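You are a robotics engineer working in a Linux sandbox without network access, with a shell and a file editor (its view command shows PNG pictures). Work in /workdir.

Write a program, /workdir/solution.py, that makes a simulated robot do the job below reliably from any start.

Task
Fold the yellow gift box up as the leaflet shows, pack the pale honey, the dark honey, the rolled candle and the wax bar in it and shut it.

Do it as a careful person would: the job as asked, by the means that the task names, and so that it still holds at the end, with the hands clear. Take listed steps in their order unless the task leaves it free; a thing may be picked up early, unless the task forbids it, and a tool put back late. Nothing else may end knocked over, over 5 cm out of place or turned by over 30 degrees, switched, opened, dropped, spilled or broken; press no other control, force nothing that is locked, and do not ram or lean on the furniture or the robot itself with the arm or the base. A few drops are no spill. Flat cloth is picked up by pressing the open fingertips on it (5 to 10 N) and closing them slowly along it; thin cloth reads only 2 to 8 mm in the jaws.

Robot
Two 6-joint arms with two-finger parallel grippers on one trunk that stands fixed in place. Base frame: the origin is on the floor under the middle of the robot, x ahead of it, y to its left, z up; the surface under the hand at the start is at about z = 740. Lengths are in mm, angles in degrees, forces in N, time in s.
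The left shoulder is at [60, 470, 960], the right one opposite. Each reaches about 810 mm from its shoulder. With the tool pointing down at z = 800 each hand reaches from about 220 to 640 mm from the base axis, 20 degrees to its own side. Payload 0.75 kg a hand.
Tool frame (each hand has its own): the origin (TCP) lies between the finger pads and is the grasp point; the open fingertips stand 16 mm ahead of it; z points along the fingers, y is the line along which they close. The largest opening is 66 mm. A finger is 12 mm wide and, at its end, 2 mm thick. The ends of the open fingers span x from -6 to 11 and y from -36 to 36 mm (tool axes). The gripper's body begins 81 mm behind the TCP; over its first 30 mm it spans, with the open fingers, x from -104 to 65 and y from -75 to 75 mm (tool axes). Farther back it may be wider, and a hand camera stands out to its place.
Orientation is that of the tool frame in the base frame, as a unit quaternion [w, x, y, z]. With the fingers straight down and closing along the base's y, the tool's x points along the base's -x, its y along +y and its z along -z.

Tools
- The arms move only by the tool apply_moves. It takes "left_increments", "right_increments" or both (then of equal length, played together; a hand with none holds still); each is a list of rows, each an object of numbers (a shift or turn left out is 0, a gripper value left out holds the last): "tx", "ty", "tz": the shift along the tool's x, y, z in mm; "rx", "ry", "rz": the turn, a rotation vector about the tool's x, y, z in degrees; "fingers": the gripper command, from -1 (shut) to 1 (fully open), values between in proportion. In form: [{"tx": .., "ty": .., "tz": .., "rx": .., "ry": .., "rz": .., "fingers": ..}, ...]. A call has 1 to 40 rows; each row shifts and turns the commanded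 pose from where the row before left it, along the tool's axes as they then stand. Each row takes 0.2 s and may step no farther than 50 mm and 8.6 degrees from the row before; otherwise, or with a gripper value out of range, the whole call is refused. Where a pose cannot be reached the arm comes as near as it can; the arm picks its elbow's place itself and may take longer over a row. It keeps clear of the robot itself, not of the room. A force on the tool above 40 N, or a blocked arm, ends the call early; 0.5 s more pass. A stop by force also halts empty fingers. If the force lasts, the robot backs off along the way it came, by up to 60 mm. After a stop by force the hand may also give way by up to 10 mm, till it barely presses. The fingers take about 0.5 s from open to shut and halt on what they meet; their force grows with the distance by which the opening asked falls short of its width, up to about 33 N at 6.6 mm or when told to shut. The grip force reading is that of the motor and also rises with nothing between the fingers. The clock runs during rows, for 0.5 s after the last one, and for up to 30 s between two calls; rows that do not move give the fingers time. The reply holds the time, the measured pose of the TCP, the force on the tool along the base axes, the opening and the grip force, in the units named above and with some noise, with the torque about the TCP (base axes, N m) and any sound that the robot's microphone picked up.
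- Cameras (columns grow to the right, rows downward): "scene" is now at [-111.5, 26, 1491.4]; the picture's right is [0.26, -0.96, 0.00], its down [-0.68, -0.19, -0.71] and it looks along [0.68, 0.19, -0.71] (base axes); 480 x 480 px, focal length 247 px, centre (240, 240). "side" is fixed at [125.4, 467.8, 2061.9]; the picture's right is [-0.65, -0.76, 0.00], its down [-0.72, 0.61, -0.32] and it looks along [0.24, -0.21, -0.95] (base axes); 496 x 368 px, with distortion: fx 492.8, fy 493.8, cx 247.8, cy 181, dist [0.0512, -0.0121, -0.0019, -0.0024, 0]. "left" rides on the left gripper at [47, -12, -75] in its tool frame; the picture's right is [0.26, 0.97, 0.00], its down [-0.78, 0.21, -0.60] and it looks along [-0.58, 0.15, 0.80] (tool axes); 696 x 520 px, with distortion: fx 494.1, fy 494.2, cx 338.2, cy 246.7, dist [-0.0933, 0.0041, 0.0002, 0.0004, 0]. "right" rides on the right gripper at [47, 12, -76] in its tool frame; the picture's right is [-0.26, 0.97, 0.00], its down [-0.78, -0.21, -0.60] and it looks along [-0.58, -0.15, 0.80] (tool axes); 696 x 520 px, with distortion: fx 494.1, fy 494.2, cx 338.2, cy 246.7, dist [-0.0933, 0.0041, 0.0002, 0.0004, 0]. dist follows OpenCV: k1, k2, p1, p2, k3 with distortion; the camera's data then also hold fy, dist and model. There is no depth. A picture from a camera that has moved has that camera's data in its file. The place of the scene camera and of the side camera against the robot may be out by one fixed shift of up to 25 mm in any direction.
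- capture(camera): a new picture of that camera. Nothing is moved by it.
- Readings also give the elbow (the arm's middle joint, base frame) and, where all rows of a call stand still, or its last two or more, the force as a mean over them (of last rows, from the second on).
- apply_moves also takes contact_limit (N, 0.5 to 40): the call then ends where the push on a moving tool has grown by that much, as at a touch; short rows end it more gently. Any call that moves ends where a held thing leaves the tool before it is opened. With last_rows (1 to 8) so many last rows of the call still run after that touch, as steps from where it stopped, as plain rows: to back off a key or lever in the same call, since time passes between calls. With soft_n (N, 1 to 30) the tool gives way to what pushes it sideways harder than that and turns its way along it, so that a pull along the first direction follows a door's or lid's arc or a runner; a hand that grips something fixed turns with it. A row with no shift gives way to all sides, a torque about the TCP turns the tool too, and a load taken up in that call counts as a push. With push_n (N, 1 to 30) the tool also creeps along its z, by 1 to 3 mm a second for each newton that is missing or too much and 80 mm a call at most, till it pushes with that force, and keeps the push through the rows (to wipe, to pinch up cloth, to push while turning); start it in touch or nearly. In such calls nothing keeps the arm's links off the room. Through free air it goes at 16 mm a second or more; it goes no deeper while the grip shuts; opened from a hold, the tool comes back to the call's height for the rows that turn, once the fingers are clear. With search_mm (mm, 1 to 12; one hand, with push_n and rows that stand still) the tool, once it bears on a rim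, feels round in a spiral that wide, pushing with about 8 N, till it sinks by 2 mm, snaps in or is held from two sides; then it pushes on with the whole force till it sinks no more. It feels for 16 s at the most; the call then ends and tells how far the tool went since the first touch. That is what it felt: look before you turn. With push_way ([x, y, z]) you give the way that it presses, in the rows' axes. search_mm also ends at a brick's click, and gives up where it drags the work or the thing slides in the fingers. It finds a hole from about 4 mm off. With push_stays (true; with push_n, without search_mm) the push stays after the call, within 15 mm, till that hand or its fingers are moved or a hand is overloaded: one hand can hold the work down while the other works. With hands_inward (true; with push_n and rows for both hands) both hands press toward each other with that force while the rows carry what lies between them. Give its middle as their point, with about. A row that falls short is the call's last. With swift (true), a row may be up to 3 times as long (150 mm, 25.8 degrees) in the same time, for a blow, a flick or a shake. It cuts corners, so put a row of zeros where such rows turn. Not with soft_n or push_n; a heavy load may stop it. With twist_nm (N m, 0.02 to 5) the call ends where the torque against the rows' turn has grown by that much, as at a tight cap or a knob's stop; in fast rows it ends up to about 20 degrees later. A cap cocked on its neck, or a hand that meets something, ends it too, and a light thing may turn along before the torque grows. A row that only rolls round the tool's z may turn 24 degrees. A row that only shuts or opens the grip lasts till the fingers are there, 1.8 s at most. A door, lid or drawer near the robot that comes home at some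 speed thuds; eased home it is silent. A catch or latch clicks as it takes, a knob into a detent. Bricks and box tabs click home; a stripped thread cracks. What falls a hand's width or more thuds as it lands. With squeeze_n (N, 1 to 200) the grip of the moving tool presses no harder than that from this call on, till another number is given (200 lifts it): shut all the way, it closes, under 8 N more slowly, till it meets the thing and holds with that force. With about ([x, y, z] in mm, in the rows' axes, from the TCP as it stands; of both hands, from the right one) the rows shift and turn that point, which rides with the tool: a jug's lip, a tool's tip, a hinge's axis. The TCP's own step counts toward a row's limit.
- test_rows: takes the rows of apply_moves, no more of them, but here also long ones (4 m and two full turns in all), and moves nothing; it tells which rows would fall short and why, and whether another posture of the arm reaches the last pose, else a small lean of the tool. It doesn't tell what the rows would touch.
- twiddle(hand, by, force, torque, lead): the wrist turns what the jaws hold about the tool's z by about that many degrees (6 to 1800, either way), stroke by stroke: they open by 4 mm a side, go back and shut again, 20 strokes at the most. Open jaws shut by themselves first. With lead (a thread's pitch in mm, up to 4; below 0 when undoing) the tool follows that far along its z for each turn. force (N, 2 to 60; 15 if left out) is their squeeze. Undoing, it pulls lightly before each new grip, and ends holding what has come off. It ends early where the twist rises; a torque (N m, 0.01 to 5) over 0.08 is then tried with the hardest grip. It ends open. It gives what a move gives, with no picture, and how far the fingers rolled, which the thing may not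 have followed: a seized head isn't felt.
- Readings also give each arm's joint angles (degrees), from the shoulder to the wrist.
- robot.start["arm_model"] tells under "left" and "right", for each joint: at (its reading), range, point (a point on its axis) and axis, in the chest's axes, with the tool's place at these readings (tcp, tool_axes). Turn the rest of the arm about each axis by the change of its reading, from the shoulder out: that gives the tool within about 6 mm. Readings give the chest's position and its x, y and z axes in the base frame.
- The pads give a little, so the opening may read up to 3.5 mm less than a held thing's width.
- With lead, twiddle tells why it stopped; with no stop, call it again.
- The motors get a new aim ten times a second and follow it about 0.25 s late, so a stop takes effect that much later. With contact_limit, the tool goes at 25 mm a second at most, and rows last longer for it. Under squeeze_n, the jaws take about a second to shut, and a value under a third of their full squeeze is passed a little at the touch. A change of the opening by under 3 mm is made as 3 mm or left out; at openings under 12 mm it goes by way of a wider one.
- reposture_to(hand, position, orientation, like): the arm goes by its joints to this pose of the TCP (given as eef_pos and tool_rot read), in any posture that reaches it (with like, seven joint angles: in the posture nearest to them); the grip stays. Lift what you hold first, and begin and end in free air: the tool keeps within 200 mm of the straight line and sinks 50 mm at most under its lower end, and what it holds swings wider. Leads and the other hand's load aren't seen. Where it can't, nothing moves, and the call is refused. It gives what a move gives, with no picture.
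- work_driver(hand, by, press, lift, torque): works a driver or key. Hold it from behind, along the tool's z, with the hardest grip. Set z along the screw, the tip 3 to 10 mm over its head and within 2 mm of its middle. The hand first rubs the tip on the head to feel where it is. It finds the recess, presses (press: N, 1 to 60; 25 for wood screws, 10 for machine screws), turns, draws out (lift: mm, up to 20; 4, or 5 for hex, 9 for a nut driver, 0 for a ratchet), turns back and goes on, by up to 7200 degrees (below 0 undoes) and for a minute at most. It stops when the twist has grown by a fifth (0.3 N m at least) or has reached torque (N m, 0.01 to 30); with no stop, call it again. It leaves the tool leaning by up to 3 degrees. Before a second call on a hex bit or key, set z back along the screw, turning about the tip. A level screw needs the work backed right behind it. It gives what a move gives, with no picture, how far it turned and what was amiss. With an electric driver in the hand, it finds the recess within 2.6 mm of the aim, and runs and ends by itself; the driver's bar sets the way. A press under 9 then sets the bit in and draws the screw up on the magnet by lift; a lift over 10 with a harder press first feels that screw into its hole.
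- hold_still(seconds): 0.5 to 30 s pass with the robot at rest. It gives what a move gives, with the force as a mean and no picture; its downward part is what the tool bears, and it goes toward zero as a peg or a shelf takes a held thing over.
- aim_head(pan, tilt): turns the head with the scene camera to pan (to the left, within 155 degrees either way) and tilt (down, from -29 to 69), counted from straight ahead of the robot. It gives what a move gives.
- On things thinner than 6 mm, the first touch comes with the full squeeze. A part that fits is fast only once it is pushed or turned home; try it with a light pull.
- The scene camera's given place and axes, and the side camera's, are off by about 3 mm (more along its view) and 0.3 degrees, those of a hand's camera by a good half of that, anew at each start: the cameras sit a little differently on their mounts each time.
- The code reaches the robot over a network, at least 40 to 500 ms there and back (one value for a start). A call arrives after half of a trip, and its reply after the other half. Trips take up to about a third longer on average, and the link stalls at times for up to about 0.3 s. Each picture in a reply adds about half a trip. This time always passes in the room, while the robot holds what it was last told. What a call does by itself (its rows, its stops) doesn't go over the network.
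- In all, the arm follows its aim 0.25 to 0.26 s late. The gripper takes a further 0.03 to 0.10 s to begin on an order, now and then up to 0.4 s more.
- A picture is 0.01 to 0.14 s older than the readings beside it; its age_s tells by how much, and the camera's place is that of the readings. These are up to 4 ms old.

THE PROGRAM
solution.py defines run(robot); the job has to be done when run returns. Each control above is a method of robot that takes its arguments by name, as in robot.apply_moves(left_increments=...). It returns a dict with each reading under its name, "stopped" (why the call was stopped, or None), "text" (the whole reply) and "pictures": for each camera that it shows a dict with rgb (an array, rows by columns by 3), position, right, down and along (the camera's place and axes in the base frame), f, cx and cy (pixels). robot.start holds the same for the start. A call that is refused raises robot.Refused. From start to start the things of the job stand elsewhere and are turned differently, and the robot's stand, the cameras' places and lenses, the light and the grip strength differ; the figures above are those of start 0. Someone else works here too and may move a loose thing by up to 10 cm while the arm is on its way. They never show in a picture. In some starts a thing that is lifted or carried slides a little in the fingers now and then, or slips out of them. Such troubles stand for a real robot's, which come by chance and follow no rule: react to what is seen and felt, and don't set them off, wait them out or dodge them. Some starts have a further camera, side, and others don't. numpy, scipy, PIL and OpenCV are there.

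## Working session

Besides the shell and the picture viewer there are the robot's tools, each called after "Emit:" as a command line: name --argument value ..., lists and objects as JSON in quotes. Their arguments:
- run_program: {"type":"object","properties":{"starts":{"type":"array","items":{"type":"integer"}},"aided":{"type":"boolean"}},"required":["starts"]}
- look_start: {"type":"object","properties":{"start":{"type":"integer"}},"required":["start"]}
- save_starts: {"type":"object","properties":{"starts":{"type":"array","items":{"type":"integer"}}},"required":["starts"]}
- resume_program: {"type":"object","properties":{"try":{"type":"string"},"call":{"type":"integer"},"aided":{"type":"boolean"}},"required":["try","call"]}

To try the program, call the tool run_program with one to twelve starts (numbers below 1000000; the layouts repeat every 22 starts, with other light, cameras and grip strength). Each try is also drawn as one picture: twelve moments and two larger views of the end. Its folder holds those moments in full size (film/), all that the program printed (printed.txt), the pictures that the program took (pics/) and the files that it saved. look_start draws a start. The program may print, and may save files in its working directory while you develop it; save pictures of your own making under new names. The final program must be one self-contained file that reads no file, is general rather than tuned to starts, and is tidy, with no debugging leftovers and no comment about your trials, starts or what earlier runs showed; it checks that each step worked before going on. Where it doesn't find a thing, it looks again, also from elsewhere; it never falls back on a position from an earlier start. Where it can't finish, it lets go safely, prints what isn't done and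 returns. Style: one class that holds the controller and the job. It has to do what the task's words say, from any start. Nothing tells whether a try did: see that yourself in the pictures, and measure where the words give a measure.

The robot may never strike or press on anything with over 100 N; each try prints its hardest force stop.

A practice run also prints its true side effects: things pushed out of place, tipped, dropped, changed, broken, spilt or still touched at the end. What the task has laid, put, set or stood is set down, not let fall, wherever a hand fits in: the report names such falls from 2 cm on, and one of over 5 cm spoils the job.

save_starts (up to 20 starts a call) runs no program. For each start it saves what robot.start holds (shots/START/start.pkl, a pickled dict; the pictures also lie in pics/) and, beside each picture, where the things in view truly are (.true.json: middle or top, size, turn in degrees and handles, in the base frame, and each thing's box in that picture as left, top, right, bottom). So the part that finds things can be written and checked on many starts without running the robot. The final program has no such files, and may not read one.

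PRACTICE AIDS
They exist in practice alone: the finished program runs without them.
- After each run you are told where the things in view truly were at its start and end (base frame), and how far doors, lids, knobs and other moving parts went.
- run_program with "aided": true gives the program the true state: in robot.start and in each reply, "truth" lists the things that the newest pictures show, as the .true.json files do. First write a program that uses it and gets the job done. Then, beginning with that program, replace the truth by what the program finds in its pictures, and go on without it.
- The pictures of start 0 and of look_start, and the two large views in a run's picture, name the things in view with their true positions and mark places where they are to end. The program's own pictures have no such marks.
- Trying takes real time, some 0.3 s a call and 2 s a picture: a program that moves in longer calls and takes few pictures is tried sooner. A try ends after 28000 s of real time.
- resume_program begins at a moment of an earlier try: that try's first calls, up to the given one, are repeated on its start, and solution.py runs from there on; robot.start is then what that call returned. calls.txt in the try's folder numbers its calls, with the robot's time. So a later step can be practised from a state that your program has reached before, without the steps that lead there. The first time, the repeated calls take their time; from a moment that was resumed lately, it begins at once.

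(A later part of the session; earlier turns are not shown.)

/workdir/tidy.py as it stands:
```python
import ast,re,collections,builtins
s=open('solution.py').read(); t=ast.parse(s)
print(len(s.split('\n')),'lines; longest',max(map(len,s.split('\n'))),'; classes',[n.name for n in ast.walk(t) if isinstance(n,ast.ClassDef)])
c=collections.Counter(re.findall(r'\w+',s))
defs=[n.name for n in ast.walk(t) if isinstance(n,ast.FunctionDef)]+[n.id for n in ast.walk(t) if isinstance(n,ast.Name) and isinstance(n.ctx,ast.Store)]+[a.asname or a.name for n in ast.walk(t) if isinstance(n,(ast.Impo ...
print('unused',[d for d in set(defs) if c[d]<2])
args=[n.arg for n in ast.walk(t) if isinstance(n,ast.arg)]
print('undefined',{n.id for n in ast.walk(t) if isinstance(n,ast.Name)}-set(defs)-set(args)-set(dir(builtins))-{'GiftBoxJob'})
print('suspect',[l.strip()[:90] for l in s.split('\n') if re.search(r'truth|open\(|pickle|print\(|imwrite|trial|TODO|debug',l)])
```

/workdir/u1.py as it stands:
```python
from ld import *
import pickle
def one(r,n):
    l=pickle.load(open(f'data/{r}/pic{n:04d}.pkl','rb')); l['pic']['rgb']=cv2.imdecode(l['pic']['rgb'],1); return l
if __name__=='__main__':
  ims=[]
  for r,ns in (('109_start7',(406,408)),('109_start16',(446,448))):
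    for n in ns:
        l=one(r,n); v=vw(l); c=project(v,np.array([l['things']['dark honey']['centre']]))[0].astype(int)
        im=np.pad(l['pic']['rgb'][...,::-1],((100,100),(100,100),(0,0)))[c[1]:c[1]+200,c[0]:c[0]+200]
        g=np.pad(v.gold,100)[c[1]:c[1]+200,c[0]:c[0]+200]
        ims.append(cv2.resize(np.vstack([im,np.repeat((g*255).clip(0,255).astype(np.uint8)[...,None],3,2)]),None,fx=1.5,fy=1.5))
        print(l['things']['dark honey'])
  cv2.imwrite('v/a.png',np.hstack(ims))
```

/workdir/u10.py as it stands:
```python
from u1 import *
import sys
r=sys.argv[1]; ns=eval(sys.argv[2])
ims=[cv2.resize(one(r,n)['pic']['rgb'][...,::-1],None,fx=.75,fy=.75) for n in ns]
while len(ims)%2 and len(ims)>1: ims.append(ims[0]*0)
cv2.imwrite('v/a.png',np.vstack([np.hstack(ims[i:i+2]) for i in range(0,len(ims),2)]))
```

```bash
cd /workdir && cp final_126.py solution.py; ./keep 128; ./sm 128; for s in 140 131 119 128 133; do echo == $s; ./lg 128 $s 0 200 | grep -A4 -E "^[0-9]+ wait"; done; ./lg 128 140 70 100
```

```text
== 128_start119: #112 END t=239 235
== 128_start128: #103 END t=241 235
== 128_start131: #113 END t=264 235
== 128_start133: #113 END t=267 235
== 128_start140: #101 END t=253 235
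== 140
65 wait [20 116 26] e [8.2 4.1 9.8] F [5 2 9] w 5.6 box[-11 -3 4]-2/1 bw=148
66 swing_wall [55 122 42] e [-3.1 0.4 -2.3] F [-8 -2 2] w 2.0 box[-9 -3 3]-3/1 lbe=2 bw=94
67 swing_wall [55 122 42] e [-1.3 0.9 -2.7] F [-8 -2 3] w 2.0 box[-7 -3 4]-2/1 bw=92
68 grip [55 122 42] e [-1.3 0.7 -2.8] F [-7 -3 2] w 30.0 box[-8 -3 1]-2/0 bw=87
69 swing_wall [53 157 90] e [0.2 1. 1. ] F [-2 -1 -5] w 30.0 box[-8 -3 1]-3/0 
--
96 wait [-20 116 26] e [0.7 -2.2 7.9] F [-13 0 14] w 6.6 box[10 -9 3]0/1 
97 swing_wall [-55 122 42] e [1.3 -2. 0.3] F [6 2 -5] w 2.0 box[1 -4 3]1/1 lfe=1 fw=91
98 grip [-55 122 42] e [1.3 -1.8 0.3] F [6 2 -4] w 30.0 box[1 -4 1]1/0 fw=87
99 swing_wall [-53 161 88] e [1.4 -2.6 2. ] F [-1 -2 -4] w 30.0 box[1 -4 1]1/0 
LOOK 1 [381.4 194.2 -19.9] d [2. -1.5 0. ] fw=87/87 lfe=-0/1 rfe=0/-11
== 131
76 wait [20 116 26] e [8. 1.8 8.5] F [6 2 11] w 6.4 box[-6 -11 2]-4/0 
77 swing_wall [55 122 42] e [-7. -0.3 -1.6] F [-7 0 5] w 2.0 box[-2 -8 2]-5/0 lbe=-1 bw=107
78 swing_wall [55 122 42] e [0.4 0.7 -1.2] F [-8 0 2] w 2.0 box[-1 -8 4]-5/2 lbe=4 low=2 bw=92
79 grip [55 122 42] e [0.6 0.6 -1.1] F [-6 0 3] w 30.0 box[-2 -8 1]-5/0 bw=90
80 swing_wall [53 157 90] e [0.6 0.1 -0.8] F [0 0 -4] w 30.0 box[-2 -8 1]-5/0 bw=86
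--
108 wait [-20 116 26] e [1.6 -1.1 7.6] F [-11 3 12] w 7.0 box[17 -17 2]-2/0 fw=147
109 swing_wall [-55 122 42] e [-0.2 1.5 -0.4] F [6 0 -6] w 2.0 box[7 -10 3]0/1 lfe=1 fw=91
110 grip [-55 122 42] e [-0.5 1.9 -0.4] F [2 0 -6] w 30.0 box[7 -10 1]0/0 fw=86
111 swing_wall [-53 161 88] e [-0.1 0.7 -1.2] F [0 -1 -6] w 30.0 box[7 -10 1]0/0 
LOOK 1 [460.2 207.3 0.4] d [-3.5 6.9 0.7] fw=87/86 lfe=-0/1
== 119
75 wait [20 116 26] e [5.9 -0. 8.8] F [6 2 10] w 5.3 box[-8 -4 6]-3/3 
76 swing_wall [55 122 42] e [-7.9 -1.2 -1.6] F [-8 -1 2] w 1.7 box[-1 1 3]-5/1 lbe=0 low=1 bw=105
77 swing_wall [55 122 42] e [-0. -0.6 -2.4] F [-8 0 2] w 1.7 box[1 1 6]-5/2 lbe=5 bw=91
78 grip [55 122 42] e [-0. -0.6 -2.5] F [-6 0 3] w 29.8 box[1 1 1]-4/0 lbe=2 bw=87
79 swing_wall [53 157 90] e [0.7 0.9 0.5] F [0 -1 -5] w 29.8 box[1 1 1]-4/0 
--
107 wait [-20 116 26] e [2.2 -1.9 10.3] F [-10 4 16] w 5.7 box[24 -1 5]3/2 
108 swing_wall [-55 122 42] e [1.1 -0.2 1.7] F [8 0 -5] w 1.7 box[18 7 5]6/2 lfe=5 low=2 fw=93
109 grip [-55 122 42] e [-0.1 0.5 1.3] F [6 0 -4] w 29.8 box[18 7 1]6/0 low=0 fw=87
110 swing_wall [-53 161 88] e [0.8 1.5 2.3] F [-1 0 -4] w 29.8 box[18 7 1]6/0 
LOOK 1 [471.4 212.8 4.4] d [-9.6 -6.2 -0.6] fw=87/87 lfe=3/4
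== 128
66 wait [20 116 26] e [6.3 0.5 7.4] F [4 0 10] w 6.5 box[-11 2 3]-6/1 
67 swing_wall [55 122 42] e [-8.4 -1.6 -3.5] F [-6 0 2] w 2.0 box[-8 8 4]-9/1 lbe=3 bw=105
68 swing_wall [55 122 42] e [-0.9 1. -2.1] F [-6 0 3] w 2.0 box[-2 8 10]-6/4 lbe=6 low=2 bw=92
69 grip [55 122 42] e [-0.5 1.1 -2.5] F [-7 0 2] w 30.0 box[-1 8 1]-6/0 lbe=3 low=0 bw=85
70 swing_wall [53 157 90] e [0.6 0.8 1.2] F [0 0 -5] w 30.0 box[-1 8 1]-6/0 
--
98 wait [-20 116 26] e [1.6 -0.5 8.3] F [-10 1 13] w 7.3 box[24 0 2]2/0 
99 swing_wall [-55 122 42] e [1. 0.3 0.5] F [7 0 -5] w 2.0 box[18 8 5]6/2 lfe=4 low=2 fw=91
100 grip [-55 122 42] e [0.4 0.1 1.2] F [5 0 -4] w 30.0 box[18 8 1]6/0 low=0 fw=86
101 swing_wall [-53 161 88] e [2.6 1. 0.8] F [-1 -1 -5] w 30.0 box[18 8 1]6/0 
LOOK 1 [448.2 220.7 -0.2] d [-11.1 -9. -0.9] fw=86/86 lfe=3/4
== 133
76 wait [20 116 26] e [6.7 1. 8.4] F [5 3 12] w 6.6 box[1 -2 2]-1/1 
77 swing_wall [55 122 42] e [-6. -1.4 -1.5] F [-7 -1 3] w 2.0 box[6 -1 1]-1/0 lbe=-3 bw=102
78 swing_wall [55 122 42] e [-1.4 -0.8 -0.7] F [-7 -1 3] w 2.0 box[6 -1 3]-1/1 lbe=1 bw=91
79 grip [55 122 42] e [-1.5 -1.7 -0.8] F [-5 -2 3] w 30.0 box[5 -1 1]-1/0 bw=88
80 swing_wall [53 157 90] e [0.4 -0.5 1.4] F [0 0 -5] w 30.0 box[5 -1 1]-1/0 bw=86
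--
108 wait [-20 116 26] e [0.8 -2.1 8.2] F [-12 2 16] w 7.0 box[19 -5 3]0/1 
109 swing_wall [-55 122 42] e [1.4 -1.7 0.5] F [7 1 -3] w 2.0 box[14 0 4]2/1 lfe=2 fw=92
110 grip [-55 122 42] e [1.1 -1.4 -0.3] F [4 1 -4] w 30.0 box[15 0 1]3/0 fw=86
111 swing_wall [-53 161 88] e [-0.4 -2.9 -1.3] F [-1 0 -5] w 30.0 box[15 0 1]3/0 
LOOK 1 [456.6 291.6 4. ] d [-9.7 -5.3 -0.7] fw=86/86 lfe=1/2
LOOK 1 [379.2 203.4 -22.6] d [2.6 -1.3 -0.1] bw=87/87 lbe=2/2
#71 step3 raise_wall[-1] t=169
73 settle [-85 114 7] e [0.9 0.3 0.9] F [4 1 -4] w 66.0 box[-3 0 1]0/0 
74 settle [-85 114 7] e [0.2 0.3 -0.7] F [-3 0 3] w 66.0 box[-3 0 1]0/0 
75 pry_ear [-85 114 2] e [0. 0.8 -0. ] F [-4 1 11] w 65.7 box[-3 0 2]-0/0 
76 press [-85 114 2] e [0.1 0.8 -0. ] F [-1 1 16] w 65.7 box[-2 0 2]-0/0 
77 press [-85 114 2] e [0.1 0.8 0. ] F [0 0 16] w 65.7 box[-2 0 2]-0/0 
78 pry_ear [-85 112 1] e [0.1 0.4 0.1] F [-3 3 27] w 59.7 box[-2 0 2]-0/0 
79 pry_ear [-85 100 24] e [-1.1 -0.2 -0.5] F [-1 9 25] w 54.5 box[-1 1 2]2/0 lfe=57
80 pry_ear [-85 101 25] e [0. 0. 0.] F [-3 2 0] w 46.9 box[0 -1 2]2/0 lfe=27
81 pry_ear [-85 100 25] e [-2. 0.7 -2.4] F [-5 4 3] w 46.9 box[0 -1 2]2/0 
82 pry_ear [-85 110 32] e [-1.2 -0.6 -1.7] F [6 -3 -5] w 66.0 box[0 -1 2]2/0 
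83 pry_ear [-85 114 60] e [-0.9 -2.3 -1.7] F [2 0 -5] w 66.0 box[0 -1 2]2/0 
LOOK 1 [380.2 200.3 -20.6] d [1.4 -1.6 0.2] lfe=27/27
89 approach [-98 111 24] e [-2.4 1. 0.1] F [3 2 3] w 56.1 box[-2 1 2]-0/0 
90 settle [-98 111 24] e [1. -1.6 0.7] F [-5 -1 -5] w 56.1 box[-2 1 2]-0/0 
91 settle [-98 111 24] e [0.2 -1.9 -0.8] F [-2 -2 4] w 56.1 box[-2 1 2]-0/0 
92 swing_wall [-98 111 25] e [0.8 -1.3 1.6] F [1 1 -1] w 2.0 box[-1 -2 2]1/0 lfe=48 bw=82
93 grip [-98 111 25] e [0.8 -1.3 1.6] F [2 0 -1] w 2.0 box[-1 -2 2]1/0 
94 swing_wall [-20 116 26] e [-43. 2.3 17.2] F [-5 -3 4] w 2.0 box[1 -4 2]1/1 lfe=16 fw=65
95 swing_wall [-20 116 26] e [0.5 -2.4 8. ] F [-13 1 15] w 6.6 box[10 -9 2]0/0 lfe=-23 fw=147
96 wait [-20 116 26] e [0.7 -2.2 7.9] F [-13 0 14] w 6.6 box[10 -9 3]0/1 
97 swing_wall [-55 122 42] e [1.3 -2. 0.3] F [6 2 -5] w 2.0 box[1 -4 3]1/1 lfe=1 fw=91
98 grip [-55 122 42] e [1.3 -1.8 0.3] F [6 2 -4] w 30.0 box[1 -4 1]1/0 fw=87
99 swing_wall [-53 161 88] e [1.4 -2.6 2. ] F [-1 -2 -4] w 30.0 box[1 -4 1]1/0 
LOOK 1 [381.4 194.2 -19.9] d [2. -1.5 0. ] fw=87/87 lfe=-0/1 rfe=0/-11
#101 END t=253 235
```

```bash
cd /workdir; cmp solution.py final_126.py; ls runs/128_start140/film runs/128_start140/*.pkl | tail -30; python3 u10.py 128_start140 "[71,87,101]" 2>&1 | tail -1
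```

```text
runs/128_start140/pic0018.pkl
runs/128_start140/pic0020.pkl
runs/128_start140/pic0022.pkl
runs/128_start140/pic0024.pkl
runs/128_start140/pic0026.pkl
runs/128_start140/pic0029.pkl
runs/128_start140/pic0031.pkl
runs/128_start140/pic0033.pkl
runs/128_start140/pic0035.pkl
runs/128_start140/pic0037.pkl
runs/128_start140/pic0040.pkl
runs/128_start140/pic0055.pkl
runs/128_start140/pic0071.pkl
runs/128_start140/pic0087.pkl
runs/128_start140/pic0101.pkl
runs/128_start140/states.pkl

runs/128_start140/film:
00_0s.png
01_13s.png
02_23s.png
03_49s.png
04_70s.png
05_90s.png
06_103s.png
07_135s.png
08_169s.png
09_201s.png
10_224s.png
11_253s.png
```

View /workdir/runs/128_start140/film.png

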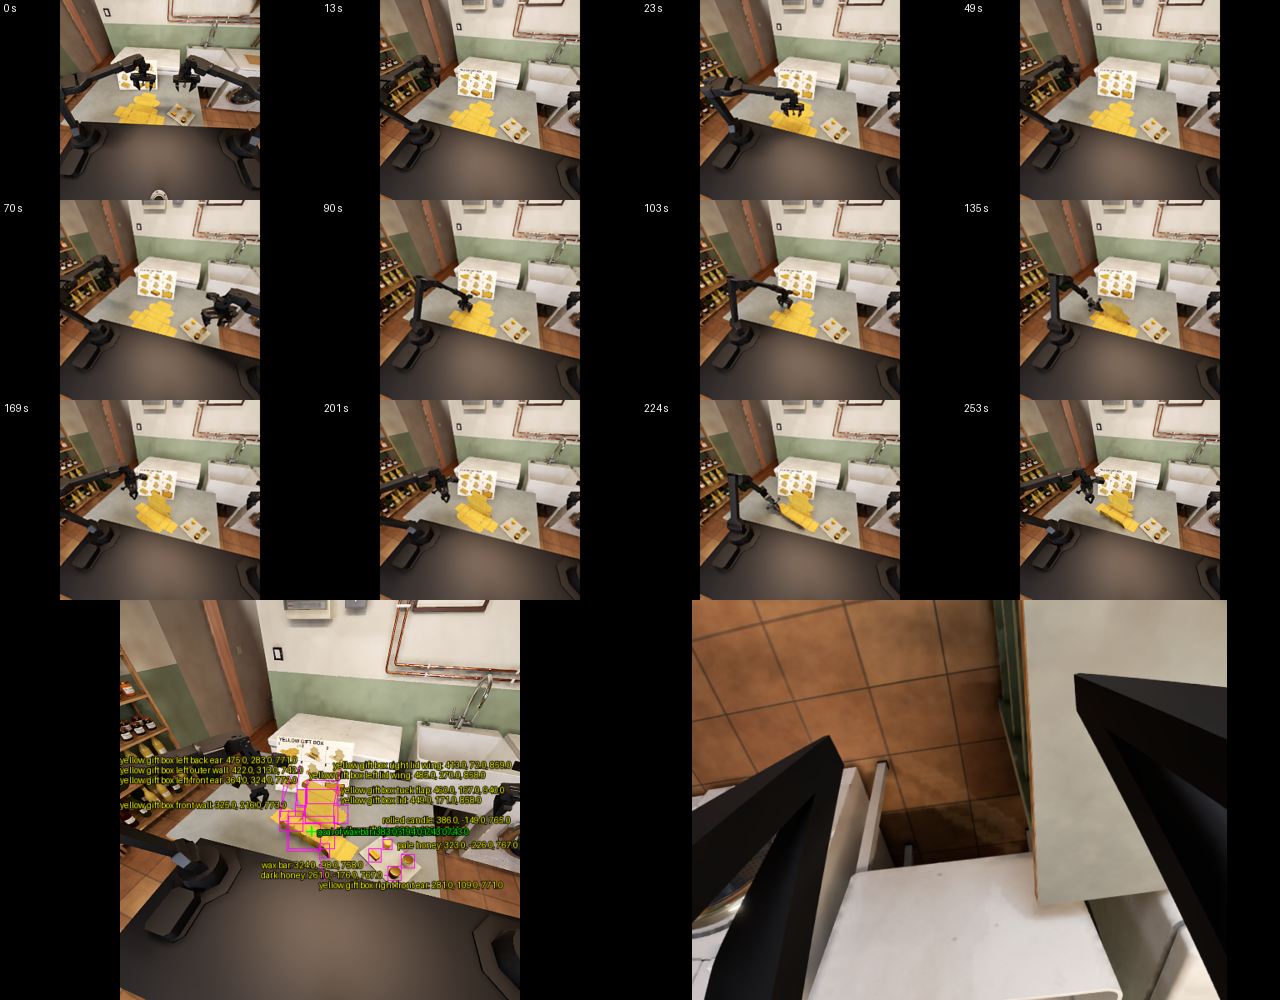

